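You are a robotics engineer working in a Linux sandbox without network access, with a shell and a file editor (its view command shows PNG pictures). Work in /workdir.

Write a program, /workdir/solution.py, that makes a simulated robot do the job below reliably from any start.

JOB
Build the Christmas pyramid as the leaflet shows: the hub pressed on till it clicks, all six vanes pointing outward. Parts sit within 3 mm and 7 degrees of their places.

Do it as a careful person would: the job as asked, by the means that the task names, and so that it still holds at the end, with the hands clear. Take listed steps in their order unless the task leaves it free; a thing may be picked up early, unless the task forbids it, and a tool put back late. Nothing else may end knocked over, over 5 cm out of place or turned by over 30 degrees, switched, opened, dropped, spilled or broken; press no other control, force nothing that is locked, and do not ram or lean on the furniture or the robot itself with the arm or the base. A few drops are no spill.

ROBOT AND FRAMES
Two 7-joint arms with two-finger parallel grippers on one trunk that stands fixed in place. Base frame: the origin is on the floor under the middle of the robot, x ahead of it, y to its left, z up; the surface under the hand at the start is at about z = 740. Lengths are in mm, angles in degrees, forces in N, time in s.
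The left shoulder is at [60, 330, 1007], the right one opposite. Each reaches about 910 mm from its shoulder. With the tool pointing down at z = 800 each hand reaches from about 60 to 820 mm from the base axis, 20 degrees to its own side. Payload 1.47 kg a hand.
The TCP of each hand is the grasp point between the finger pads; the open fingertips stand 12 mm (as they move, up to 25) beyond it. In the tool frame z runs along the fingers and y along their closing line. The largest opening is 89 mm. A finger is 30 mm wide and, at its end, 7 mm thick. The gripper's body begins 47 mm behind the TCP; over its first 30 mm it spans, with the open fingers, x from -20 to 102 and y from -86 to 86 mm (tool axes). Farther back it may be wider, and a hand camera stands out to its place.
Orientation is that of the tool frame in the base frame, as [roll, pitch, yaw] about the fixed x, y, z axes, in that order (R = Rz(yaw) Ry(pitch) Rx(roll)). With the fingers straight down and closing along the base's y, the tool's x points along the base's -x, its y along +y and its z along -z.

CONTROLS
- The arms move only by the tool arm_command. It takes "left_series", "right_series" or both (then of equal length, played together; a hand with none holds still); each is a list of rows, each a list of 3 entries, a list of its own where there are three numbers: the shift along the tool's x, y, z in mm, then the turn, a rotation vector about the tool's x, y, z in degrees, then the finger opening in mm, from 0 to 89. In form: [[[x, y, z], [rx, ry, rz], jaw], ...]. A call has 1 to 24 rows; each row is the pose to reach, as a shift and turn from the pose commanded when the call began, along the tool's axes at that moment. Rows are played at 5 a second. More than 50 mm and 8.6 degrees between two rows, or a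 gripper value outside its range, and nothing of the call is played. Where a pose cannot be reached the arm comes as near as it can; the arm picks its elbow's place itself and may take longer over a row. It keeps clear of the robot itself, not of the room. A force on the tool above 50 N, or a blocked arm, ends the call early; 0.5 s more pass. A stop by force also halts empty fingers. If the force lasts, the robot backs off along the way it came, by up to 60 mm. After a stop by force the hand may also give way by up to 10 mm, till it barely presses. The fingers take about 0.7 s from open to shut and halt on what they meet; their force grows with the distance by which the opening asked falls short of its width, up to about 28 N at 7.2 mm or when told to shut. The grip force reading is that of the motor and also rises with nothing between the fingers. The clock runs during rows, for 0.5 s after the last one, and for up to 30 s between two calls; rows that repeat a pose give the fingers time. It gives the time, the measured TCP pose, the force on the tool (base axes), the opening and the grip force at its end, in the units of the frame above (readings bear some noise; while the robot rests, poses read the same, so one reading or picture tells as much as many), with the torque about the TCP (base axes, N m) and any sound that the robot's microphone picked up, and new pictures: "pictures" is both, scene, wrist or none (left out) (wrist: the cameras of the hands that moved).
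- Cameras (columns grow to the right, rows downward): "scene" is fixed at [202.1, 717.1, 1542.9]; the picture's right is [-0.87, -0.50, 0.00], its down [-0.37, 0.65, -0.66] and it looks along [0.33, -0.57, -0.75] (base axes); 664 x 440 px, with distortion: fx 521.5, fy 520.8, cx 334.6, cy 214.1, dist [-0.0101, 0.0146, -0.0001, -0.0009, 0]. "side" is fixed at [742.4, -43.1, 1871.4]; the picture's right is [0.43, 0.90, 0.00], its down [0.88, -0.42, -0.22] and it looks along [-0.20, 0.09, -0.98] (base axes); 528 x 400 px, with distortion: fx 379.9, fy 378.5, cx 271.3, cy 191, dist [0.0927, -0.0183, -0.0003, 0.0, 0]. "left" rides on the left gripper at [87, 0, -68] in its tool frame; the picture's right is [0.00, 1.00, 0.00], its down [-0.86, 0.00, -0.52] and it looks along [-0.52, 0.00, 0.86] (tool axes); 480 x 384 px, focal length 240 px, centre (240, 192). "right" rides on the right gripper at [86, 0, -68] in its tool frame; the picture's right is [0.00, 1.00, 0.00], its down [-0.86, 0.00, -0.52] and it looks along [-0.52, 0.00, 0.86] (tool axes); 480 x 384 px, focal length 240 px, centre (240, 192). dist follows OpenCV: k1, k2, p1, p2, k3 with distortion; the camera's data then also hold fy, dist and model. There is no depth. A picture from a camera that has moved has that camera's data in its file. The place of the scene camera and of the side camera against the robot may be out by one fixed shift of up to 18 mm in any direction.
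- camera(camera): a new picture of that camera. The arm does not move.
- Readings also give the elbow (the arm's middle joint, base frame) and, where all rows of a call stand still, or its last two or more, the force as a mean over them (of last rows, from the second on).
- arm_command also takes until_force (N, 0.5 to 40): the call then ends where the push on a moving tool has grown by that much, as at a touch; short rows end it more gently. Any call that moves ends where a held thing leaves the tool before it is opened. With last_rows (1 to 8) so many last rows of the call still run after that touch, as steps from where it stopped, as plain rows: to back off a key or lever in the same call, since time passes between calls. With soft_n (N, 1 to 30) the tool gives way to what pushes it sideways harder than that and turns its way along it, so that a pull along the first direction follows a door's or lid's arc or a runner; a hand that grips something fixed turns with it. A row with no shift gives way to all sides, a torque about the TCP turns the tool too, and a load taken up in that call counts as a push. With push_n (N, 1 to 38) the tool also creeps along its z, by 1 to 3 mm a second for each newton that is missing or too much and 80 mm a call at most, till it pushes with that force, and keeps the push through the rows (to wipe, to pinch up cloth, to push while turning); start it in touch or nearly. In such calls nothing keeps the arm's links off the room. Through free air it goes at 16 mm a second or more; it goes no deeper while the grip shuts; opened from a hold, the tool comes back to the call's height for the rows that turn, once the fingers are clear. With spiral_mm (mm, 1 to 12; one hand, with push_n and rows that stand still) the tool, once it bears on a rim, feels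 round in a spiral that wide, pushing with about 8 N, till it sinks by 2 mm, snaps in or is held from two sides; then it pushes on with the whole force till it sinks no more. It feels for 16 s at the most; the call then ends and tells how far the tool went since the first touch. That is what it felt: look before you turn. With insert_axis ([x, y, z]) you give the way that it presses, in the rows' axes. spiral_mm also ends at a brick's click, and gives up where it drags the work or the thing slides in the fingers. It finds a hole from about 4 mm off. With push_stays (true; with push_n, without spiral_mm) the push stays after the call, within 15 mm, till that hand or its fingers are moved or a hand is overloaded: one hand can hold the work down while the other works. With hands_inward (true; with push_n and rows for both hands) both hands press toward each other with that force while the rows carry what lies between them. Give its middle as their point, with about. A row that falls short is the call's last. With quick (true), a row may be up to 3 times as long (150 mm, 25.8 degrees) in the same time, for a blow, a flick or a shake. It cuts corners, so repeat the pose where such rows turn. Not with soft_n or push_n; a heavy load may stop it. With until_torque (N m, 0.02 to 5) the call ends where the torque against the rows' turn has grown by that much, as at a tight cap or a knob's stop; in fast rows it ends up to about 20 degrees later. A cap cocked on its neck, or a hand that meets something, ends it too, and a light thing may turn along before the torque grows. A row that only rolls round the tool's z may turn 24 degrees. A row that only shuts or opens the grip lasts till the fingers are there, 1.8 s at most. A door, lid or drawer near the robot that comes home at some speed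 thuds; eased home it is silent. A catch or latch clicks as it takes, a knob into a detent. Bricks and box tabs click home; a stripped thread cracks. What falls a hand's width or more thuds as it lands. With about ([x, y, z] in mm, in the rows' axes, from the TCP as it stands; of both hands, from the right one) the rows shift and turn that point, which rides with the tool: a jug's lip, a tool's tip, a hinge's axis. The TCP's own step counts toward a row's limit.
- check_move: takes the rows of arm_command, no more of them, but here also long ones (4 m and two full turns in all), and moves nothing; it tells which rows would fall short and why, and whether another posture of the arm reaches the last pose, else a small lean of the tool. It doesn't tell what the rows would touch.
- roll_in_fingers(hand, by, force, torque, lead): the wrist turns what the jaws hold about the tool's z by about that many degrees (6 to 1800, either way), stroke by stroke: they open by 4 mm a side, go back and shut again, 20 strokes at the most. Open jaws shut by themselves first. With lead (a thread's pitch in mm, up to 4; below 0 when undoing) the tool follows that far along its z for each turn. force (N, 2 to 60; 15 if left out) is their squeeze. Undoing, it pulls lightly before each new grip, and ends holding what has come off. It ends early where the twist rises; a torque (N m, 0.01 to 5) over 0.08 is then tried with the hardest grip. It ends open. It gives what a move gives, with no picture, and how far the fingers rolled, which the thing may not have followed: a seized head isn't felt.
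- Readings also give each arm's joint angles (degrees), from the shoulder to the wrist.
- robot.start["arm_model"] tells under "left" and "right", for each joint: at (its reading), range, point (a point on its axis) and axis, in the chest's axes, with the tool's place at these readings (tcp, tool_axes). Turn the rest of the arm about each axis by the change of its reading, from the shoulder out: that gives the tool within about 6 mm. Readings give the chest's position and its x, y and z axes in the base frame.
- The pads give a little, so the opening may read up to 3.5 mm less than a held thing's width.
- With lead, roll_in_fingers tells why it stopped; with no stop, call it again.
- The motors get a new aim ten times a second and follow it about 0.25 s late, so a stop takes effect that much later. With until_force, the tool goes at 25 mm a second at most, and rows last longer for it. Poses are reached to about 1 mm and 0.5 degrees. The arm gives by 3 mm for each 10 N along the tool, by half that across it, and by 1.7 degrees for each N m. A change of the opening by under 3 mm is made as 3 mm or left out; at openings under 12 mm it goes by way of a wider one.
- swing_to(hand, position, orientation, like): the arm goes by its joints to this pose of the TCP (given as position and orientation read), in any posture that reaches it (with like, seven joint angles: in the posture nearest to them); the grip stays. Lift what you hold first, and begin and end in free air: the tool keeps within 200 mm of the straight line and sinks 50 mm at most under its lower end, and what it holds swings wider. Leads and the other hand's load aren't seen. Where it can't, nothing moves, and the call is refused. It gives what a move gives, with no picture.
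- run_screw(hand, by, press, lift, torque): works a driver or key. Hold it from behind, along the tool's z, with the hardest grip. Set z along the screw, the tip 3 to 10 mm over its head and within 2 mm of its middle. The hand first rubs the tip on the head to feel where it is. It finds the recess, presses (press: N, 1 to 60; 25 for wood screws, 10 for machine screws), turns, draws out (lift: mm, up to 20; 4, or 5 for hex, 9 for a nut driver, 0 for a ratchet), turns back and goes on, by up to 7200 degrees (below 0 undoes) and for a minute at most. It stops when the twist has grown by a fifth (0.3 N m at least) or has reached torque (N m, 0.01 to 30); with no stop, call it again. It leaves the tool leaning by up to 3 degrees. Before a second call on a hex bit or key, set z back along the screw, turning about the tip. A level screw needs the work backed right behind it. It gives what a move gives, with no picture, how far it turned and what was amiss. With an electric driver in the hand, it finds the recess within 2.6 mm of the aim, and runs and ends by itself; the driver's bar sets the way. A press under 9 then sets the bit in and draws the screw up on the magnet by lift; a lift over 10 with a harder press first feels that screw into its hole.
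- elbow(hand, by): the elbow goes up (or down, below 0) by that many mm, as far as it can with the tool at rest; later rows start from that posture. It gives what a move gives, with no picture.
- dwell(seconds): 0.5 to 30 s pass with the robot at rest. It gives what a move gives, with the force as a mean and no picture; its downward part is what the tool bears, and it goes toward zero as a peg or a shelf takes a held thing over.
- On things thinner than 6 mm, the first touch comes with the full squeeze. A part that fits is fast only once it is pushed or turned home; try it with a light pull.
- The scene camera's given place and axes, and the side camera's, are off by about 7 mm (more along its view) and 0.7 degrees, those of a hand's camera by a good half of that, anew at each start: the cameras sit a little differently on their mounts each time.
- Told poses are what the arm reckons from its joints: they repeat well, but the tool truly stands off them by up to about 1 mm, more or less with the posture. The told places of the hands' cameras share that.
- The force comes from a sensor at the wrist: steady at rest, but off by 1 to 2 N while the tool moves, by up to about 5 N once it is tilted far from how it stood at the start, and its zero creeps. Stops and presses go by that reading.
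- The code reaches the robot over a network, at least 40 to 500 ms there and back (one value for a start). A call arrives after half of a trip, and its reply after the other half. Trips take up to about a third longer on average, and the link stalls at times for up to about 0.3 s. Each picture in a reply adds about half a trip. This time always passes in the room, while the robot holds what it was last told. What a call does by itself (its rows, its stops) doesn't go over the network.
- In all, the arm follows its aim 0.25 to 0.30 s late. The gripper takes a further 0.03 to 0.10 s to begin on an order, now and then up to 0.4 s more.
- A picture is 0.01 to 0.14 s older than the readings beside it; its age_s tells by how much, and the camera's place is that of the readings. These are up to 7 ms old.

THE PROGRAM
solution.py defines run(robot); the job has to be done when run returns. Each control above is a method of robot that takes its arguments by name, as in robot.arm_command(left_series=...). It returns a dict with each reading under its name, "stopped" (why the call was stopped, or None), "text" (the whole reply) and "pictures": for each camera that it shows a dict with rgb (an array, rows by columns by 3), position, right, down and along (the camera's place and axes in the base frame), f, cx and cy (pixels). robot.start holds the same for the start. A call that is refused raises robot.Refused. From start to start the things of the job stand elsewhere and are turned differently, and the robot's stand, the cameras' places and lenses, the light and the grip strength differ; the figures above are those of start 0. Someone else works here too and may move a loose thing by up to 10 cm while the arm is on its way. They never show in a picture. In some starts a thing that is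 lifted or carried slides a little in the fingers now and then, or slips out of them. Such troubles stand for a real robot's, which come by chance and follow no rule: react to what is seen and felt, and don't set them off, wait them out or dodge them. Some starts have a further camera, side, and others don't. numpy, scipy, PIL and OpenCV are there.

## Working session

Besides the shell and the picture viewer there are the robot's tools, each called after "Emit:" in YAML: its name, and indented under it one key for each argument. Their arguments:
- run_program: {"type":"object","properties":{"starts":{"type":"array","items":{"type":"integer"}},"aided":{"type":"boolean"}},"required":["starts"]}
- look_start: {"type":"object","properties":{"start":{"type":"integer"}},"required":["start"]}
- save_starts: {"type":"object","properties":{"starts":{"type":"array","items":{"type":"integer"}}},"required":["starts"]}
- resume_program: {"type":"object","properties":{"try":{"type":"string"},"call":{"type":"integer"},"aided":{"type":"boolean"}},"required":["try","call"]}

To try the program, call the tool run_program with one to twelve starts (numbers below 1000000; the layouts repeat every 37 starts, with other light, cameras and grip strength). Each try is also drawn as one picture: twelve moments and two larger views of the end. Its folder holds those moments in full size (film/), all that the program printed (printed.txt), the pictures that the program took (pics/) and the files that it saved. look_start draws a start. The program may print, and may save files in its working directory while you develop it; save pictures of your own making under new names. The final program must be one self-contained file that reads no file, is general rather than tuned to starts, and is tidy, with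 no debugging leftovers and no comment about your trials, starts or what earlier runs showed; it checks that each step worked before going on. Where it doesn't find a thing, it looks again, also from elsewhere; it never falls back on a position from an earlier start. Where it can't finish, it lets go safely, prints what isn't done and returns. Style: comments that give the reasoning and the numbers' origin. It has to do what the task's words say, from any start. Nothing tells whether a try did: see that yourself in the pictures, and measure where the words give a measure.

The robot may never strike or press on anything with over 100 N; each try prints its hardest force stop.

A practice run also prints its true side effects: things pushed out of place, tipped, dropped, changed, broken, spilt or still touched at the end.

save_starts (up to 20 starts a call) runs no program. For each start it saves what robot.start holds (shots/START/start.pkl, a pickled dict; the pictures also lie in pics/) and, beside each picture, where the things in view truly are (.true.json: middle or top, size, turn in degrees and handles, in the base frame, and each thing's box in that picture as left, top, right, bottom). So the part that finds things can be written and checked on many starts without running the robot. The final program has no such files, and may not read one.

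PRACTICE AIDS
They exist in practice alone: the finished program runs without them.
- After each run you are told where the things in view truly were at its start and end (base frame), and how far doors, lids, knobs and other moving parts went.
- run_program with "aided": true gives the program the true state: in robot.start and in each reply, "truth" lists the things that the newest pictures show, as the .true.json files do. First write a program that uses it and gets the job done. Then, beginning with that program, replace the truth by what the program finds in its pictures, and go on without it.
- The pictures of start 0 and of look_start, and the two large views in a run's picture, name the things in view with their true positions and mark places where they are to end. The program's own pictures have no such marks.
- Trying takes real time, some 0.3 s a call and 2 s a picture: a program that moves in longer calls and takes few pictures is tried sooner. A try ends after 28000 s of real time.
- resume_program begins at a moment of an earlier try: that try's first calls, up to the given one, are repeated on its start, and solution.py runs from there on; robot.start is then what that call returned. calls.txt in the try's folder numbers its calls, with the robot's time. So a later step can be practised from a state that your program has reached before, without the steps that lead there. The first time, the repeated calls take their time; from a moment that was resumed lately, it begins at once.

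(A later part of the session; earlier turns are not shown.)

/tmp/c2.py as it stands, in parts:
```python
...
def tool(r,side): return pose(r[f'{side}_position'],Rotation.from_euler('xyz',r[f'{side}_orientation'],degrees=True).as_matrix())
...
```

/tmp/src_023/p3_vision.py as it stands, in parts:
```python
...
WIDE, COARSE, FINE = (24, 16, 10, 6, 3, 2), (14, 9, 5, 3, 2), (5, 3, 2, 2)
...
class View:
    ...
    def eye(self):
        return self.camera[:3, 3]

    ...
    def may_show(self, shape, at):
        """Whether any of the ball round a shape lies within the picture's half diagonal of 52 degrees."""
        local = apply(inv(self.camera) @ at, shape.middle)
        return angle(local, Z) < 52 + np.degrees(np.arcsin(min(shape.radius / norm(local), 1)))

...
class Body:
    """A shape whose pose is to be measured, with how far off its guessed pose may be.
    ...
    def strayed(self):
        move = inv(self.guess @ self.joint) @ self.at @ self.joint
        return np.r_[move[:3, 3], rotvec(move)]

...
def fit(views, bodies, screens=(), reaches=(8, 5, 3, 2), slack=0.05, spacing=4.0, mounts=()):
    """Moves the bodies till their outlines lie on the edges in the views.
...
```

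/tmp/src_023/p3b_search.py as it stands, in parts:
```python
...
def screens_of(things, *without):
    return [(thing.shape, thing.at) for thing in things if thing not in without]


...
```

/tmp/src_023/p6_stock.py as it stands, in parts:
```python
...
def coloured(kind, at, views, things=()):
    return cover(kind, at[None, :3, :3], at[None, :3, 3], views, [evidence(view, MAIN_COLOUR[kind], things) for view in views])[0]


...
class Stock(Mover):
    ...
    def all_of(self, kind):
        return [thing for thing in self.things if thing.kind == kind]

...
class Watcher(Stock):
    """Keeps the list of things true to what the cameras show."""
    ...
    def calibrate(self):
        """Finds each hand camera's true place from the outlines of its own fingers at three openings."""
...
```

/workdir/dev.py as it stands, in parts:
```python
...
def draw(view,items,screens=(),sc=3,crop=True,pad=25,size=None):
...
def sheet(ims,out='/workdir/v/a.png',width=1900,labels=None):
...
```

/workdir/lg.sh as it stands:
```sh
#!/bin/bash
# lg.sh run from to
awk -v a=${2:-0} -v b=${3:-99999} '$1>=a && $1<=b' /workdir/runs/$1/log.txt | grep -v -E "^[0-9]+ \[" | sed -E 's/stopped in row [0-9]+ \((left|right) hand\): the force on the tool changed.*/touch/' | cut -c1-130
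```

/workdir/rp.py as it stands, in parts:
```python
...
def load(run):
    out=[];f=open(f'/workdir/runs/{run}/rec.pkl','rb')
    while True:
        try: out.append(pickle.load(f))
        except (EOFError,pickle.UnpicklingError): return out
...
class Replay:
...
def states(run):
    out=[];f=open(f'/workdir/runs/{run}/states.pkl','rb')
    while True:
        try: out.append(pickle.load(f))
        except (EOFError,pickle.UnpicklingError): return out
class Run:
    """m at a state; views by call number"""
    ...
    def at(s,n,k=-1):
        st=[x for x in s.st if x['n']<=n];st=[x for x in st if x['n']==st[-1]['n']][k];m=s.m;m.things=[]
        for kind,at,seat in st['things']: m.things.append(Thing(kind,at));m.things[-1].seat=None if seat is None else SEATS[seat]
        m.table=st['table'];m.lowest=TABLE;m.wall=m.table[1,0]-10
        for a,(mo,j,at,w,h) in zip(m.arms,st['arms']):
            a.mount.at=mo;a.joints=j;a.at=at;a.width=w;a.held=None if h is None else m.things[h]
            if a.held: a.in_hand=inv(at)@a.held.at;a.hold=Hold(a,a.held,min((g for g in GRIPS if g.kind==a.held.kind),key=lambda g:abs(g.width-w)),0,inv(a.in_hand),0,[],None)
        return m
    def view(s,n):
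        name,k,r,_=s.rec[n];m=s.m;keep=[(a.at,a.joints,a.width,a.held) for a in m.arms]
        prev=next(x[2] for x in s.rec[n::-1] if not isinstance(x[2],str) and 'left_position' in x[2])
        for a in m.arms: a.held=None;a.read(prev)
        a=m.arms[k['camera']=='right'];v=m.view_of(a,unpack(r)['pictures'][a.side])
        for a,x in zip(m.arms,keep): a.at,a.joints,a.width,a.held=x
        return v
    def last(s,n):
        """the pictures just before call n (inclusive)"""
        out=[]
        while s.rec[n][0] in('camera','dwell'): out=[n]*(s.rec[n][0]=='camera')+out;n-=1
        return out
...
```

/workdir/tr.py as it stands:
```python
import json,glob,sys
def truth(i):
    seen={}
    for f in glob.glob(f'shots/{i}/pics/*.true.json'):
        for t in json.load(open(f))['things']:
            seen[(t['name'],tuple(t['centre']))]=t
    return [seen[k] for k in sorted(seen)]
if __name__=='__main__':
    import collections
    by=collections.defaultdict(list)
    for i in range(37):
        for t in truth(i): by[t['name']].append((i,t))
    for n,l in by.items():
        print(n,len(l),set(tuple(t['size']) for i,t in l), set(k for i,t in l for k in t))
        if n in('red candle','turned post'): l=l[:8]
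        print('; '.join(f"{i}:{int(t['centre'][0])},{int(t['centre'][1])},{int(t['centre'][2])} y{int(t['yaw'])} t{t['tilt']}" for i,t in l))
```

```bash
cd /workdir; ./lg.sh 023_start109 800 925 | cut -c1-110; grep "rotor\|refind" runs/023_start109/log.txt | sed -n 1,60p | tail -32 | cut -c1-70
```

```text
800 seated merit 0.75 [-0.2 -0.3 0. ] [ 0.2 2.9 -0.1]
800 vane t=1368 cpu 177 3.8 rw2l140t31(0.9,0.2)=>lw9l0t0(0.2,1.0) [ 463. -353. 763.] tilt 90
804 confirm vane merit 0.90 moved 0.9
808 confirm vane merit 0.80 moved 1.6
811 reach_in short 0.1 [ 0.7 0.1 -0.1]
812 pinch width 2.3 of 2.4 [ 0.6 0. -0.1]
816 held merit 0.83 [-0.1 -0. 0.1 -0.2 -0. -0.1] width 2.3
816 deliver 2.7 rw2l140t31(0.0,0.0)=>lw9l0t0(0.2,1.0)
823 held merit 0.84 [ 0. 0.1 -0.1 -0.3 0. -0.1] width 2.3
827 taker sees 0.87 [ 0.2 -1.7 0.3 0. -0.1 0.4]
830 reach_in short 0.5 [ 0.1 0.2 -0.1]
831 pinch width 9.2 of 8.8 [-0.4 0.4 -0.1]
838 held merit 0.86 [-0.7 0. 0. 0. 0.4 0.2] width 9.2
838 deliver 0.6 lw9l0t28(0.0,0.0)-lw9l0t0(0.0,0.6)
842 rotor 0.86 -> 0.86 737 [0.7 0.2]
842 host [0.86] [-0. 0.4 -0.5 -0. 0. -0.3] eye [ -35. -196. 250.]
852 peeks 2
856 work [0.95 0.7 ] unsure 0.47 0.24 slip [-0.3 0.1 -0.1 -0.3 -0.2 -0.1] h 31.4
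856 line_up off [ 1.5 1.2 11.4] [ 0.8 -0.1 0.3]
861 work [0.97 0.63] unsure 0.43 0.20 slip [-0.2 0.1 -0.1 -0.2 0. -0.2] h 20.2
861 line_up off [ 0.3 -0.3 5.7] [-0.3 -0.1 -0.1]
864 lower to -2.0 got 0.7 [0.3 0.3 2.3]
867 work [0.92 0.63] unsure 0.64 0.25 slip [-0.3 0.1 -0. -0.2 -0.4 -0.1] h 0.3
872 seated merit 0.72 [-0.4 -0.2 0.3] [0.4 3.4 0.1]
872 vane t=1490 cpu 186 1.5 rw9l-10t33(0.1,0.2)-rw9l-10t10(0.1,1.1) [ 677. -338. 760.] tilt 43
876 confirm vane merit 0.88 moved 1.6
879 confirm vane merit 0.90 moved 0.3
882 reach_in short 0.8 [ 0.4 -0.1 0.1]
883 pinch width 9.2 of 8.8 [ 0.4 -0. 0.1]
887 held merit 0.83 [ 0. -0.2 0.1 0.1 0.2 -0.1] width 9.2
887 deliver 0.9 rw9l-10t32(0.0,0.0)-rw9l-10t10(0.0,0.9)
892 rotor 0.82 -> 0.82 512 [0.6 0.7]
892 host [0.8] [ 0.6 1. -0.3 0. 0. 0.4] eye [-112. -195. 60.]
892 review fir support 0.23 length 79
892 MISHAP something is no longer where it was
893 held merit 0.87 [ 0. -0.2 0. -0. 0.3 -0.1] width 9.2
893 search [] [622. 66.72 801.42]
909 refind base 0.62 3184 [0.6 0. ]
909 rotor 0.88 -> 0.88 3113 [1.8 0.5]
909 found; missing []
909 deliver 1.0 rw9l-10t32(0.0,0.0)-rw9l-10t10(0.0,1.0)
920 rotor 0.88 -> 0.88 3180 [1. 0.3]
920 host [0.94] [-0.2 -0.2 0.3 -0. 0.1 -0.2] eye [-112. -195. 60.]
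920 review fir support 0.22 length 79
920 MISHAP something is no longer where it was
921 held merit 0.87 [ 0. -0.1 0.1 -0.1 0.2 -0.4] width 9.2
921 search [] [622.41 66.69 801.42]
725 rotor 0.83 -> 0.83 440 [1.6 0.1]
777 rotor 0.79 -> 0.79 426 [1.6 0.3]
842 rotor 0.86 -> 0.86 737 [0.7 0.2]
892 rotor 0.82 -> 0.82 512 [0.6 0.7]
909 refind base 0.62 3184 [0.6 0. ]
909 rotor 0.88 -> 0.88 3113 [1.8 0.5]
920 rotor 0.88 -> 0.88 3180 [1. 0.3]
936 refind base 0.64 3164 [0.6 0.1]
936 rotor 0.87 -> 0.87 3189 [0.6 0.5]
947 rotor 0.88 -> 0.88 3395 [0.4 0.4]
964 refind base 0.61 3202 [0.5 0.1]
964 rotor 0.89 -> 0.89 3165 [0.5 0.4]
975 rotor 0.88 -> 0.88 3396 [0.6 0.4]
991 refind base 0.63 3210 [0.5 0.1]
991 rotor 0.88 -> 0.88 3203 [0.2 0.4]
1002 rotor 0.90 -> 0.90 3183 [0.4 0.3]
1017 refind base 0.65 3176 [0.9 0. ]
1017 rotor 0.88 -> 0.88 3091 [0.9 0.4]
1028 rotor 0.89 -> 0.89 3384 [0.8 0.4]
1045 refind base 0.63 3185 [0.6 0. ]
1045 rotor 0.88 -> 0.88 3102 [0.3 0.3]
1056 rotor 0.87 -> 0.87 3185 [0.7 0.3]
1072 refind base 0.68 3164 [0.5 0. ]
1072 rotor 0.90 -> 0.90 3075 [0.4 0.3]
1083 rotor 0.88 -> 0.88 3400 [0.8 0.3]
1100 refind base 0.61 3195 [0.5 0.1]
1100 rotor 0.88 -> 0.88 3152 [0.8 0.4]
1111 rotor 0.89 -> 0.89 3377 [0.8 0.3]
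1182 rotor 0.62 -> 0.63 427 [0.4 1. ]
1251 rotor 0.77 -> 0.77 734 [1.7 0.5]
1295 refind base 0.58 3845 [0.5 0.2]
1295 rotor 0.81 -> 0.81 3748 [1.1 0.4]
```

```bash
cd /workdir; grep -l " tamp " runs/*/log.txt | wc -l; for f in $(grep -l " tamp " runs/*/log.txt); do echo -n "$f: "; awk '/ tamp /{t=1} t&&/ push /{p=q;q=$0} t&&/seated merit/{print p" | "q; t=0} /passed its limit/{print "LIMIT"}' $f | tr '\n' ' ' | cut -c1-150; echo; done; echo; for f in runs/02[13]*/log.txt; do awk '/ push /{p=q;q=$NF} END{printf "%s ", p}' $f; done; echo; grep -h "passed its limit" runs/*/log.txt | cut -c1-260 | tail -4; grep "seated merit" runs/023_start100/log.txt | cut -c1-60
```

```text
6
runs/017_start36/log.txt: 670 push 4.1 [-0.1 -0.1 18.8] | 671 push 4.6 [-0.1 0.7 19.7] 

runs/022_start78/log.txt: 799 push 4.8 [-0.6 0.7 16. ] | 800 push 5.5 [-0.9 0.4 16.4] 

runs/022_start95/log.txt: 799 push 4.1 [-0.7 -0.1 16.1] | 800 push 4.7 [-0.8 -0.1 16.7] 

runs/022_start97/log.txt: 949 push 3.2 [-0.7 0. 17.2] | 950 push 5.7 [-0.4 -0.2 16.2] 

runs/023_start100/log.txt: 846 push 3.1 [-0.2 0.5 17.9] | 847 push 3.8 [ 0. 0.2 18.6] 

runs/023_start111/log.txt: LIMIT 781 push 4.2 [ 0.2 -0.5 16.8] | 782 push 5.5 [-0.2 -0.5 4.8] 


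11.5] 12.9] ]  14.6] 12.3] 12.9] 10.4] 12.4] ] 12.9] 12.2] 17.9] 13.4] 14.5] 13.6] 13.5] 11.3] 13.6] 8.7] 14.3] 11.2] ] 16.8] 
888 MISHAP the right arm was stopped on its way: stopped (right hand): the force on the tool passed its limit at 50 N (the readings are from after the stop); the commanded pose is now the measured one
1006 ! r stopped (right hand): the force on the tool passed its limit at 50 N (the readings are fro
1006 MISHAP the right arm was stopped on its way: stopped (right hand): the force on the tool passed its limit at 50 N (the readings are from after the stop); the commanded pose is now the measured one
782 ! l stopped in row 4 (left hand): the force on the tool passed its limit at 50 N (the readings snap
85 seated merit 0.97 [ 0. -0. 0.6] [-0.1 0.2 0.2]
132 seated merit 0.90 [ 0.2 0.2 -0.2] [-0.5 -1.7 -0. ]
183 seated merit 0.83 [ 0.4 -0.1 -0.4] [-0.5 -0.7 -0. ]
259 seated merit 0.84 [1.4 0. 0.3] [ 0.7 -0.1 -0. ]
313 seated merit 0.74 [ 1.2 1.1 -4.1] [ 0.5 -0.4 -0. ]
322 seated merit 0.84 [ 0.8 -0. -4.4] [-0.2 0.2 0. ]
385 seated merit 0.87 [-0.8 0.2 -2. ] [-0.1 0.1 0. ]
454 seated merit 0.94 [-0.8 0.9 -0.5] [ 1.9 -0.4 -0.2]
504 seated merit 0.82 [ 0.6 -0.5 -0. ] [-0.6 0.3 0. ]
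571 seated merit 0.80 [ 0.5 -0.1 -4. ] [ 0.1 -0. -0. ]
578 seated merit 0.82 [ 0.6 -0.1 -3.1] [ 0.4 -0.3 -0. ]
662 seated merit 0.77 [ 0.5 -0.2 -1.8] [-1.2 0.1 -0. ]
715 seated merit 0.84 [-0.9 -0.4 -2.4] [-0.9 -0.4 0. ]
769 seated merit 0.83 [0.8 0.6 1. ] [ 1. -0.2 0. ]
822 seated merit 0.95 [-0.1 0.8 -8. ] [ 0. -0.3 0.1]
851 seated merit 0.96 [-0.2 0.7 -8.4] [-0. 0. 0.1]
892 seated merit 0.78 [-0.5 0.1 0.8] [ 0.4 3.8 -0.2]
978 seated merit 0.82 [ 0.1 -0.7 -0.1] [-0.4 3.4 0.4]
1029 seated merit 0.84 [-0.1 -3. 1.2] [-5.2 3.8 1.1]
1112 seated merit 0.70 [ 0.2 -0.2 0.6] [ 0.2 3.1 -0.1]
1183 seated merit 0.85 [-0.1 0.2 0.8] [-0.4 3.4 -0.3]
1259 seated merit 0.78 [0.7 0.3 0.7] [ 1. 2.9 -0.6]
```

```bash
cd /workdir; cat > q16.py <<'E'
from rp import *
R=Run('023_start109');m=R.at(920);v=R.view(R.last(920)[-1])
T=m.all_of('fir')
a=draw(v,[(t.shape,t.at) for t in T],screens_of(m.things,*T),size=600,pad=50)
m=R.at(892);v=R.view(R.last(892)[-1]);T=m.all_of('fir')
b=draw(v,[(t.shape,t.at) for t in T],screens_of(m.things,*T),size=600,pad=50)
for t in T: print(np.round(t.middle),coloured('fir',t.at,[v],[o for o in m.things if o is not t]))
sheet([a,b])
E
OMP_NUM_THREADS=1 python q16.py
```

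```text
[622.  67. 801.] -0.32511838978461244
[657.  23. 802.] -0.07352217734864495
[602.  15. 801.] 0.0
```

View /workdir/v/a.png

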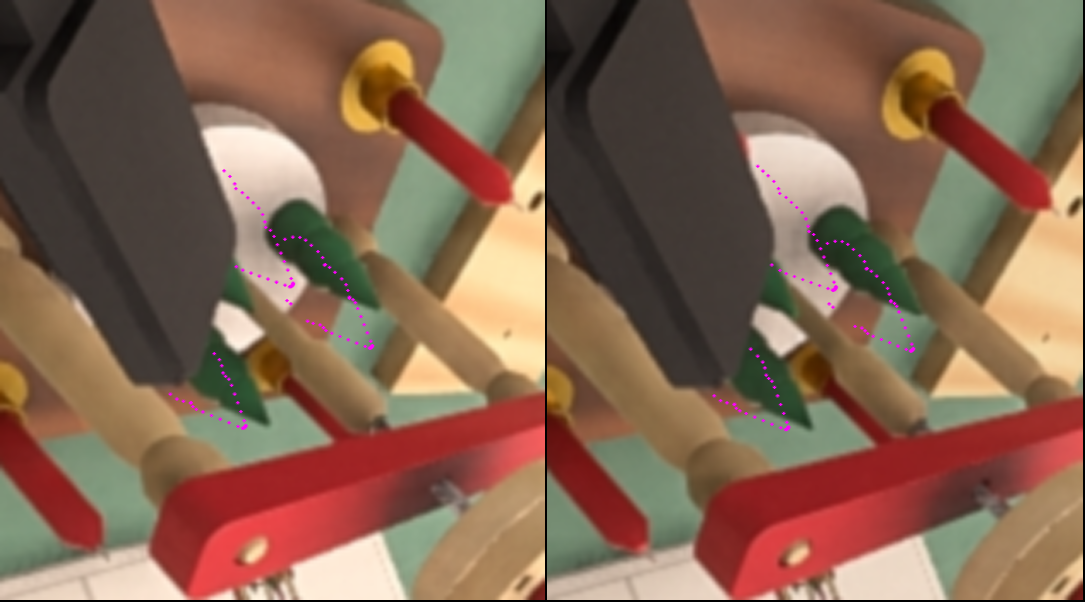

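```bash
cd /workdir; cat > q18.py <<'E'
from rp import *
S=states(sys.argv[1]);last=None
for s in S:
    z=[(k[0],round(at[2,3],1)) for k,at,seat in s['things'] if seat is not None and k in('spindle','post','bar','hub')]
    zz=np.array([x[1] for x in z])
    if last is None or len(zz)!=len(last) or np.abs(zz-last).max(initial=0)>1.5: print(s['n'],*['%s%.1f'%x for x in z]);last=zz
print([np.round(a[0][:3,3],1) for a in S[-1]['arms']])
E
OMP_NUM_THREADS=1 python q18.py 023_start100; ./lg.sh 023_start100 769 851 | cut -c1-100| grep -v push
```

```text
37
85 s746.6
116 s743.4
167 s747.0
235 s742.1
313 s742.6 p742.9
322 s742.6
336 s746.6 p747.1
385 s746.6 p745.0 p747.1
415 s745.6 p745.4 p744.6
454 s746.1 b884.0 p746.9 p745.9
804 s753.0 b883.4 p746.9 p745.9
822 s754.9 h923.3 b884.0 p746.9 p745.9
876 s754.5 h917.8 b884.4 p746.9 p745.9
939 s754.5 h920.4 b884.4 p746.9 p745.9
973 s754.5 h922.5 b884.4 p746.9 p745.9
1085 s754.5 h919.8 b884.4 p746.9 p745.9
1096 s754.5 h921.8 b884.4 p746.9 p745.9
1229 s754.5 h919.8 b884.4 p746.9 p745.9
1243 s754.5 h921.6 b884.4 p746.9 p745.9
[array([ 86.9,   1.9, -63.2]), array([ 85.8,  -0.8, -68.4])]
769 seated merit 0.83 [0.8 0.6 1. ] [ 1. -0.2 0. ]
769 hub t=1159 cpu 146 0.8 lw64l15t14(0.0,0.3)-lw64l15t15(0.0,0.5) [ 408. -326. 763.] tilt 1
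775 confirm hub merit 0.95 moved 2.8
778 confirm hub merit 0.96 moved 0.5
781 reach_in short 0.8 [ 1.3 -0.1 0.4]
782 pinch width 62.0 of 63.8 [ 1.4 -0.2 0.4]
786 held merit 0.96 [-0.2 -0. -0.4 -0.1 -0.1 0.1] width 62.0
786 deliver 0.4 lw64l15t15(0.0,0.0)-lw64l15t15(0.0,0.4)
789 rotor 0.87 -> 0.87 563 [2.2 0.2]
789 host [0.85 0.86] [ 1.6 -1.1 -0.3 1.8 0.4 -0.9] eye [ 49. -279. 136.]
800 peeks 1
804 work [0.9 0.73 0.94] unsure 0.09 0.71 slip [-0.2 -0. -0.4 -0.1 -0.1 0.1] h 24.1
804 line_up off [-0. 0.6 6.4] [ 0. 0.1 -0.4]
809 work [0.9 0.72 0.94] unsure 0.09 0.44 slip [-0.2 0. -0.4 -0.2 -0.1 0.1] h 18.0
809 line_up off [-0.2 -0.8 5.8] [0. 0.1 0.1]
812 lower to -2.0 got -1.8 [ 1.1 -0.5 -0.3]
815 work [0.83 0.66 0.94] unsure 0.09 0.44 slip [-0.2 0. -0.4 -0.2 -0.1 0.1] h -2.2
822 seated merit 0.95 [-0.1 0.8 -8. ] [ 0. -0.3 0.1]
822 tamp lw15l20t20(1.0,2.1)
832 reach_in short 0.3 [ 1.2 -0.2 0.4]
847 ! l None snap
851 seated merit 0.96 [-0.2 0.7 -8.4] [-0. 0. 0.1]
851 vane t=1283 cpu 157 1.1 rw6l-20t19(0.1,0.2)-rw6l-20t20(0.1,0.8) [ 616. -388. 767.] tilt 1
```

```bash
cd /workdir; grep -E "unsure [0-9.]+ \[" runs/023_start100/log.txt | head -24 | cut -c1-80; grep -E " t=" runs/023_start100/log.txt | head -9 | cut -c1-110; cat > q19.py <<'E'
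from rp import *
for r in sys.argv[1:]:
    S=states(r);s=S[1]
    print(r,*[(np.round(a[0][:3,3],1)) for a in s['arms']],'posts',[round(at[2,3]-745,1) for k,at,_ in s['things'] if k=='post'],'candles',[round(at[2,3],1) for k,at,_ in s['things'] if k=='candle'])
E
OMP_NUM_THREADS=1 python q19.py $(ls runs | grep ^023)
```

```text
41 [0.92 0.92 0.7 0.69 0.7 0.71 0.71 0.92] unsure 0.36 [649.1 238.7 838.7] tilt 
45 [0.91 0.91 0.71 0.7 0.7 0.71 0.71 0.91] unsure 0.19 [649.2 238.6 838.5] tilt 
92 [0.91] unsure 0.43 [469. 49.4 767.9] tilt 0.5
96 [0.92] unsure 0.38 [468.7 49.9 767.1] tilt 0.4
137 [0.94] unsure 0.42 [372.7 48.5 769.4] tilt 0.4
140 [0.94] unsure 0.44 [372.8 48.3 769.8] tilt 0.3
188 [0.91 0.35] unsure 0.37 [417.2 360.7 751.5] tilt 93.8
191 [0.91 0.31] unsure 0.47 [416.8 360.6 750.8] tilt 93.8
268 [0.81] unsure 0.53 [569.2 168.9 820.3] tilt 0.4
273 [0.81] unsure 0.38 [569.1 167.4 817.6] tilt 0.5
340 [0.78] unsure 0.36 [562.9 228.9 822.4] tilt 0.1
344 [0.81] unsure 0.36 [562.7 229. 822.1] tilt 0.2
394 [0.96 0.6 ] unsure 0.26 [439.3 -98. 747.8] tilt 0.9
397 [0.96 0.45] unsure 0.12 [440.2 -98.3 748.3] tilt 0.6
459 [0.9] unsure 0.47 [460.3 157.7 781.9] tilt 0.3
463 [0.91] unsure 0.40 [460.3 157.1 781.8] tilt 0.3
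513 [0.85] unsure 0.51 [446.1 274.2 777.8] tilt 0.7
517 [0.87] unsure 0.43 [446.3 275.5 777. ] tilt 0.5
602 [0.79] unsure 0.48 [729.9 -71.3 799.8] tilt 0.4
607 [0.84] unsure 0.53 [729.7 -69.7 798.6] tilt 0.8
671 [0.83] unsure 0.46 [453.9 216.4 778. ] tilt 0.3
675 [0.91] unsure 0.41 [452.1 215.1 777.9] tilt 0.5
723 [0.91] unsure 0.51 [501.4 282.8 781.6] tilt 0.1
727 [0.93] unsure 0.41 [501.6 282.3 781.9] tilt 0.1
37 spindle t=54 cpu 35 1.0 lw16l-30t30(0.1,0.2)-lw16l-30t30(0.1,0.7) [649. 239. 839.] tilt 0
85 fir t=154 cpu 51 2.9 rw21l-15t15(1.0,0.1)-rw21l-15t15(1.0,1.7) [470. 50. 768.] tilt 0
132 fir t=229 cpu 61 2.3 lw21l15t15(1.0,0.2)-lw21l15t13(1.0,1.1) [372. 49. 769.] tilt 0
183 fir t=304 cpu 73 4.7 lw23l-90t4(0.7,0.6)=>rw21l-45t43(1.1,0.9) [417. 361. 751.] tilt 94
259 post t=420 cpu 81 0.9 rw21l-30t30(0.0,0.2)-rw21l-30t30(0.0,0.7) [570. 169. 822.] tilt 0
336 post t=536 cpu 89 0.9 lw21l-15t15(0.0,0.1)-lw21l-15t15(0.0,0.7) [563. 229. 822.] tilt 0
385 bar t=599 cpu 92 1.6 lw28l15t15(0.6,0.5)-lw28l15t15(0.6,0.5) [439. -98. 747.] tilt 1
454 candle t=696 cpu 100 0.9 lw14l-15t15(0.1,0.1)-lw14l-15t15(0.1,0.8) [460. 158. 782.] tilt 0
504 candle t=762 cpu 103 0.7 rw14l-15t15(0.1,0.1)-rw14l-15t15(0.1,0.5) [447. 277. 782.] tilt 0
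023_start100 [ 86.9   1.9 -63.2] [ 85.8  -0.8 -68.4] posts [np.float64(0.0), np.float64(0.2)] candles [np.float64(745.4), np.float64(745.2), np.float64(745.5), np.float64(745.4)]
023_start101 [ 84.5   2.9 -67.3] [ 88.6   0.3 -72. ] posts [np.float64(0.2), np.float64(0.3)] candles [np.float64(745.5), np.float64(745.8), np.float64(744.9), np.float64(745.4)]
023_start102 [ 86.1  -1.6 -67.8] [ 90.9   2.8 -68.5] posts [np.float64(-0.2), np.float64(-0.1)] candles [np.float64(744.5), np.float64(744.7), np.float64(744.6), np.float64(744.8)]
023_start103 [ 85.7   6.9 -67.1] [ 85.4  -0.2 -70.7] posts [np.float64(0.0), np.float64(-0.4)] candles [np.float64(745.1), np.float64(745.4), np.float64(745.2), np.float64(745.0)]
023_start104 [ 89.6  -1.9 -67.9] [ 86.9  -0.  -68.1] posts [np.float64(-0.4), np.float64(-0.1)] candles [np.float64(744.0), np.float64(743.5), np.float64(744.5), np.float64(744.1)]
023_start105 [ 90.9   3.2 -68. ] [ 87.7  -1.8 -65.1] posts [np.float64(-0.2), np.float64(-0.2)] candles [np.float64(745.1), np.float64(745.1), np.float64(745.4), np.float64(744.8)]
023_start106 [ 88.3   0.3 -74.3] [ 82.8   1.8 -67.4] posts [np.float64(0.1), np.float64(0.4)] candles [np.float64(745.4), np.float64(745.7), np.float64(745.7), np.float64(745.6)]
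023_start107 [ 81.4   0.6 -60.2] [ 87.3  -0.9 -64.9] posts [np.float64(-0.6), np.float64(-0.5)] candles [np.float64(745.1), np.float64(744.8), np.float64(744.8), np.float64(744.5)]
023_start108 [ 85.7   1.  -62. ] [ 86.6  -1.3 -71.7] posts [np.float64(-0.5), np.float64(-0.5)] candles [np.float64(744.9), np.float64(744.5), np.float64(744.6), np.float64(744.6)]
023_start109 [ 86.1  -0.7 -69.1] [ 88.    4.3 -70.5] posts [np.float64(0.1), np.float64(0.4)] candles [np.float64(745.9), np.float64(744.9), np.float64(745.8), np.float64(745.0)]
023_start110 [ 85.   -3.1 -66. ] [ 86.7   0.7 -70.1] posts [np.float64(0.2), np.float64(0.2)] candles [np.float64(744.4), np.float64(745.4), np.float64(745.4), np.float64(744.4)]
023_start111 [ 84.1   0.1 -64.7] [ 79.5  -0.4 -62.2] posts [np.float64(0.2), np.float64(0.4)] candles [np.float64(745.6), np.float64(744.8), np.float64(745.4), np.float64(745.1)]
```

```bash
cd /workdir; sed -n 95,301p src/p3_vision.py
```

```text
            out[near] = (shape.entries(apply(back, eye), apply(back, points[near])) < 1).any(1)
    return out


def outline(view, shape, at, screens, spacing):
    """Samples of the shape's visible outline and hole rims, about `spacing` pixels apart.

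    Gives their places on the shape, their outward normals in the picture, the colour inside of
    each, and the share of a full step that each stands for.
    """
    eye = apply(inv(at), view.eye)
    front = shape.planes[:, :3] @ eye + shape.planes[:, 3] > 0
    rim = front[shape.face_a] != front[shape.face_b]
    a, b, piece = shape.edge_a[rim], shape.edge_b[rim], shape.piece[rim]
    inner, colour = shape.centres[piece], shape.colours[piece]
    for hole in shape.holes:
        middle = hole.mean(0)
        if unit(np.cross(hole[0] - middle, hole[1] - middle)) @ unit(eye - middle) > 0.25:
            a, b = np.vstack([a, hole]), np.vstack([b, np.roll(hole, 1, 0)])
            inner = np.vstack([inner, np.tile(middle, (len(hole), 1))])
            colour = np.r_[colour, np.full(len(hole), HOLE)]
            piece = np.r_[piece, np.full(len(hole), -1)]
    # A hole's rim is short but sharp, and it is what the parts go into, so it gets more samples.
    steps = norm(view.project(apply(at, a))[0] - view.project(apply(at, b))[0]) / spacing
    steps = np.minimum(steps * np.where(colour == HOLE, 2.5, 1), 200)
    count = np.ceil(steps).astype(int)
    edge = np.repeat(np.arange(len(a)), count)
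    share = (np.arange(len(edge)) - np.repeat(np.cumsum(count) - count, count) + 0.5) / count[edge]
    points = a[edge] + share[:, None] * (b - a)[edge]
    outward = unit(np.cross(a - eye, b - eye))
    outward = (outward * np.sign(((a - inner) * outward).sum(1))[:, None])[edge]
    colour, piece, weight = colour[edge], piece[edge], steps[edge] / count[edge]
    uv, depth = view.project(apply(at, points))
    pixel = outward * (depth / view.f)[:, None]
    # No edge shows where a piece is hidden by another, or passes before one of its own colour.
    entries = shape.entries(eye, points + 0.7 * pixel)
    entries[piece[:, None] == np.arange(entries.shape[1])] = np.inf
    alike = shape.colours == colour[:, None]
    seen = view.shows(uv) & (depth > 20) & ~((entries < 0.995) | (alike & np.isfinite(entries))).any(1)
    # An edge needs some free pixels on both sides, but the surface that a part stands on is no screen.
    beside = points + 3 * pixel
    for spots, hiders in ((points - 2 * pixel, [*view.screens, *screens]), (beside, view.screens),
                          (beside + 7 * unit(eye - points), screens)):
        seen[seen] = ~hidden(view.eye, apply(at, spots[seen]), hiders)
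    normal = unit(outward @ at[:3, :3].T @ view.camera[:3, :2])
    return points[seen], normal[seen], colour[seen], weight[seen]


def find_edges(view, uv, normal, colour, reach):
    """Looks along each normal for steps of colour that fit the part; gives the best three."""
    offsets = np.arange(-reach - 2, reach + 2.01, 0.5)
    line = uv[:, None] + offsets[:, None] * normal[:, None]
    across = (normal[:, ::-1] * [1, -1])[:, None] * np.where(colour == HOLE, 0.5, 1.0)[:, None, None]
    rgb = sum(sample(view.rgb, line + side * across) for side in (-1, 0, 1)) / 3
    step = rgb[:, 2:] - rgb[:, :-2]
    size = norm(step)[:, 2:-2]
    level = norm(rgb)[:, 4:-4] + 40
    match = np.zeros(line.shape[:2])
    for which in np.unique(colour):
        if which not in (HOLE, STEEL):
            match[colour == which] = sample(view.colour(which), line[colour == which]) / 255
    inside, outside = match[:, :-8], match[:, 8:]
    fits = (0.1 + 0.9 * inside) * (1 - 0.6 * outside)
    brighter = step.sum(2)[:, 3:-3] > 0
    fits[colour == HOLE] = brighter[colour == HOLE]
    fits[colour == BLACK] *= brighter[colour == BLACK]
    fits[colour == STEEL] = 0.6
    if GREEN in colour:
        # The firs' paint mirrors a bright ground, so that toward their outline they are merely dark.
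        green = colour == GREEN
        fits[green] = np.maximum(fits[green], 0.6 * brighter[green] * sample(view.colour(SHEEN), line[green])[:, :-8] / 255)
    before, here, after = size[:, :-2], size[:, 1:-1], size[:, 2:]
    contrast = here / level
    worth = fits * ramp(contrast, 0.015, 0.07) * (1 + contrast) * ((here >= before) & (here > after))
    peak = offsets[4:-4] + 0.25 * (before - after) / np.minimum(before - 2 * here + after, -1e-6)
    best = np.argsort(-worth, 1)[:, :3]
    return np.take_along_axis(peak, best, 1), np.take_along_axis(worth, best, 1)


class Body:
    """A shape whose pose is to be measured, with how far off its guessed pose may be.

    `doubt` is along and about the axes of `joint` (mm, degrees), a pose in the body's own frame.
    """

    def __init__(self, shape, at, doubt, joint=None):
        self.shape, self.at = shape, at.copy()
        self.joint = pose(shape.middle) if joint is None else joint
        self.guess, self.doubt = at.copy(), np.asarray(doubt, float)
        self.support, self.length = 0.0, 0.0

    def strayed(self):
        move = inv(self.guess @ self.joint) @ self.at @ self.joint
        return np.r_[move[:3, 3], rotvec(move)]

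    def nudge(self, step):
        self.at = squared(self.at @ self.joint @ pose(step[:3]) @ turn(step[3:]) @ inv(self.joint))

    def rates(self, points, directions):
        """How far points move along directions (both in the body's frame) for each unit of a nudge."""
        directions = directions @ self.joint[:3, :3]
        return np.c_[directions, np.radians(np.cross(apply(inv(self.joint), points), directions))]

    def shape_in(self, view):
        return self.shape

    def unsure(self, point):
        """The largest standard error of a point of the body."""
        lever = self.rates(np.tile(point, (3, 1)), np.eye(3))
        return np.sqrt(np.linalg.eigvalsh(lever @ self.covariance @ lever.T)[-1])


def fit(views, bodies, screens=(), reaches=(8, 5, 3, 2), slack=0.05, spacing=4.0, mounts=()):
    """Moves the bodies till their outlines lie on the edges in the views.

    Each round looks for edges within a shorter reach (pixels) and solves a robust least squares
    problem. Every view after the first may shift by about `slack` mm, since two arms, or two
    postures of one, do not reckon quite alike. Leaves in each body the share of its outline that
    lies on edges (support), that outline's length in pixels, and its pose's covariance.
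    `mounts` are bodies that stand for the hand cameras, if their places are to be measured too.
    """
    free = [*bodies, *mounts]
    first_shift = 6 * len(free)
    doubt = np.concatenate([body.doubt for body in free] + [np.repeat(np.r_[0.01, np.broadcast_to(slack, len(views))[1:]], 3)])
    shifts = np.zeros((len(views), 3))
    for reach in reaches:
        found = []
        for (v, view), (k, body) in itertools.product(enumerate(views), enumerate(bodies)):
            moved = pose(shifts[v])
            at = moved @ body.at
            if not body.shape_in(view) or not view.may_show(body.shape, at):
                continue
            others = [(other.shape, moved @ other.at) for other in bodies if other is not body and other.shape_in(view)]
            points, normal, colour, weight = outline(view, body.shape_in(view), at, [*screens, *others], spacing)
            if not len(points):
                continue
            uv, depth = view.project(apply(at, points))
            # Pixels along the normal for each mm that the point moves, in the camera's axes.
            pull = np.c_[normal * view.f, -(normal * (uv - view.centre)).sum(1)] / depth[:, None]
            row = np.zeros((len(points), len(doubt)))
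            row[:, 6 * k:6 * k + 6] = body.rates(points, pull @ view.camera[:3, :3].T @ at[:3, :3])
            row[:, first_shift + 3 * v:first_shift + 3 * v + 3] = pull @ view.camera[:3, :3].T
            if view.mount in mounts:
                m = 6 * free.index(view.mount)
                row[:, m:m + 6] = -view.mount.rates(apply(inv(view.camera) @ at, points), pull)
            found.append((row, *find_edges(view, uv, normal, colour, reach), weight, np.full(len(points), k)))
        if not found:
            for body in bodies:
                body.support, body.length, body.covariance = 0.0, 0.0, np.diag(body.doubt ** 2)
            return bodies
        row, place, worth, weight, owner = map(np.concatenate, zip(*found))
        strayed = np.concatenate([body.strayed() for body in free] + [shifts.ravel()])
        step, every = np.zeros(len(doubt)), np.arange(len(row))
        for width in reach * np.array([0.8, 0.55, 0.4, 0.3, 0.25]):
            miss = place - (row @ step)[:, None]
            trust = worth / (1 + (miss / width) ** 2) ** 2
            best = trust.argmax(1)
            # Neighbouring samples err alike, so each counts as if it were good to 0.7 px only.
            weighted = row.T * (weight * np.minimum(trust[every, best], 1) / 0.7 ** 2)
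            information = weighted @ row + np.diag(doubt ** -2.0)
            step = np.linalg.solve(information, weighted @ place[every, best] - strayed / doubt ** 2)
        for k, body in enumerate(free):
            body.nudge(step[6 * k:6 * k + 6])
        shifts += step[first_shift:].reshape(-1, 3)
    on_edge = (ramp(worth, 0.08, 0.3) * ramp(np.abs(place - (row @ step)[:, None]), 1.4, 0.7)).max(1)
    covariance = np.linalg.inv(information)
    for k, body in enumerate(free):
        mine = weight * (owner == k)
        body.length = mine.sum() * spacing
        body.support = (mine * on_edge).sum() / max(mine.sum(), 1e-6)
        body.covariance = covariance[6 * k:6 * k + 6, 6 * k:6 * k + 6]
    return bodies


def cloth_colour(rgb):
    """The colour of the green table in a picture, or None where too little of it shows."""
    r, g, b = np.moveaxis(rgb[::3, ::3].astype(float) + 1, 2, 0)
    green = (g > 1.12 * r) & (g < 1.9 * r) & (g > 1.02 * b) & (g > 70)
    if green.mean() < 0.03:
        return None
    lit = green & (g >= np.percentile(g[green], 40))
    return np.array([np.median(channel[lit]) for channel in (r, g, b)])


def colour_map(rgb, cloth, which):
    """How well each pixel fits one of the kit's colours, from 0 to 255.

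    Colours are taken as logarithmic ratios to the table's, which removes a camera's cast and gain.
    The bounds lie halfway between the ranges that the kit's colours take in light and in shade.
    """
    r, light, b = np.moveaxis(np.log((rgb + 6) / (cloth + 6).astype(np.float32)), 2, 0)
    red, blue = r - light, b - light
    darkwood = ramp(blue + 1.15 * red, .40, .47)
    factors = {
        WOOD: lambda: (ramp(red, .14, .24), 1 - darkwood, ramp(blue, .04, -.01), ramp(blue, -.44, -.34), ramp(light, -.85, -.6)),
        BROWN: lambda: (ramp(red, .3, .42), ramp(red + .8 * blue, .72, .62), ramp(blue, -.42, -.32),
                        np.maximum(darkwood, ramp(light, -.6, -.8))),
        RED: lambda: (ramp(red + .8 * blue, .6, .8),),
        GREEN: lambda: (ramp(red - .2 * ramp(light, -.7, -1.1), -.07, -.18),),
        SHEEN: lambda: (ramp(red, .22, .13), ramp(light, -.15, -.35)),
        WHITE: lambda: (ramp(red, .12, .18), ramp(red, .42, .35), ramp(blue, -.02, .03), ramp(blue, .23, .18), ramp(light, -.6, -.3)),
        BRASS: lambda: (ramp(blue, -.26, -.42), ramp(red, .1, .2)),
        BLACK: lambda: (ramp(light, -.7, -1.0), ramp(red, .0, .12)),
        CLOTH: lambda: (ramp(np.abs(red), .14, .07), ramp(np.abs(blue), .14, .07)),
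    }
    return (255 * np.prod(factors[which](), 0)).astype(np.uint8)
```

```bash
cd /workdir; cat > q20.py <<'E'
from rp import *
run='023_start100';R=Run(run)
rb=Replay(load(run));w=Watcher(rb);w.calibrate()
for a in w.arms: print(a.side,'fingers only',np.round(a.mount.strayed(),2))
fv=list(w.finger_views)
for v in fv:
    b=Body(w.finger_views[v],np.eye(4),np.full(6,.001));fit([v],[b],reaches=(2,));print('%.2f'%b.support,end=' ')
print()
m=R.at(37)
for a,b in zip(m.arms,w.arms):
    b.mount.at=a.mount.at;print(a.side,'final',np.round(b.mount.strayed(),2))
for v in fv:
    b=Body(w.finger_views[v],np.eye(4),np.full(6,.001));fit([v],[b],reaches=(2,));print('%.2f'%b.support,end=' ')
print()
sheet([draw(v,[(w.finger_views[v],np.eye(4))],size=620) for v in fv[1::2]])
for n in (92,96,268,273,513,517,671,675):
    m=R.at(n-3);v=R.view(n)
    out=[]
    for t in m.things:
        if t.kind in('light board','base','dark board','post','candle') and v.may_show(t.shape,t.at):
            b=fit([v],[Body(t.shape,t.at,(5,5,5,.1,.1,.5))],screens_of(m.things,t),COARSE)[0]
            if b.length>250 and b.support>.6: out.append('%s%s'%(t.kind[0],np.round((b.at-t.at)[:3,3],1)))
    print(n,R.rec[n][1],np.round(v.eye),np.round(R.m.arms[0].at[:3,2]*0+v.tool[:3,2],1),*out)
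E
OMP_NUM_THREADS=1 python q20.py
```

```text
left fingers only [ 2.12 -2.77  3.51 -0.09 -0.1   0.26]
right fingers only [-1.63  2.    0.36  0.08  0.07  0.32]
0.87 0.92 1.00 0.97 1.00 1.00 
left final [ 2.53 -3.11  3.76 -0.27 -0.22  0.43]
right final [-1.32  1.79  0.29 -0.05 -0.08  0.34]
0.88 0.92 1.00 0.97 1.00 1.00 
92 {'camera': 'right'} [557. -24. 881.] [-0.1  0.5 -0.9] l[ 1.8 -3.1 -0.2]
96 {'camera': 'right'} [570. 122. 876.] [-0.2 -0.1 -1. ] b[ 1.5  0.3 -1.3] l[ 1.6 -0.9 -1.4]
268 {'camera': 'right'} [595.  25. 969.] [-0.1  0.3 -0.9] b[-3.  -2.1 -4.3] l[-0.8 -0.2 -2.8] p[-0.4 -0.5 -3.9]
273 {'camera': 'right'} [437. 128. 947.] [ 0.5  0.1 -0.9] b[-1.2 -5.1 -5.9] l[-0.9 -2.2 -4.5] p[ 0.8 -1.7 -5.4] p[ 1.6 -0.6 -5.9]
513 {'camera': 'right'} [330. 277. 900.] [ 0.3  0.  -0.9] b[ 1.2 -7.2 -5.8] l[-1.3 -3.1 -3.9]
517 {'camera': 'right'} [451. 160. 900.] [-0.   0.3 -1. ] l[-0.6 -3.6 -3.3]
671 {'camera': 'right'} [363. 141. 899.] [ 0.1  0.5 -0.9] l[-0.6 -2.1 -3.4]
675 {'camera': 'right'} [357. 282. 901.] [ 0.2 -0.1 -1. ] l[-1.2 -2.6 -4.7]
```

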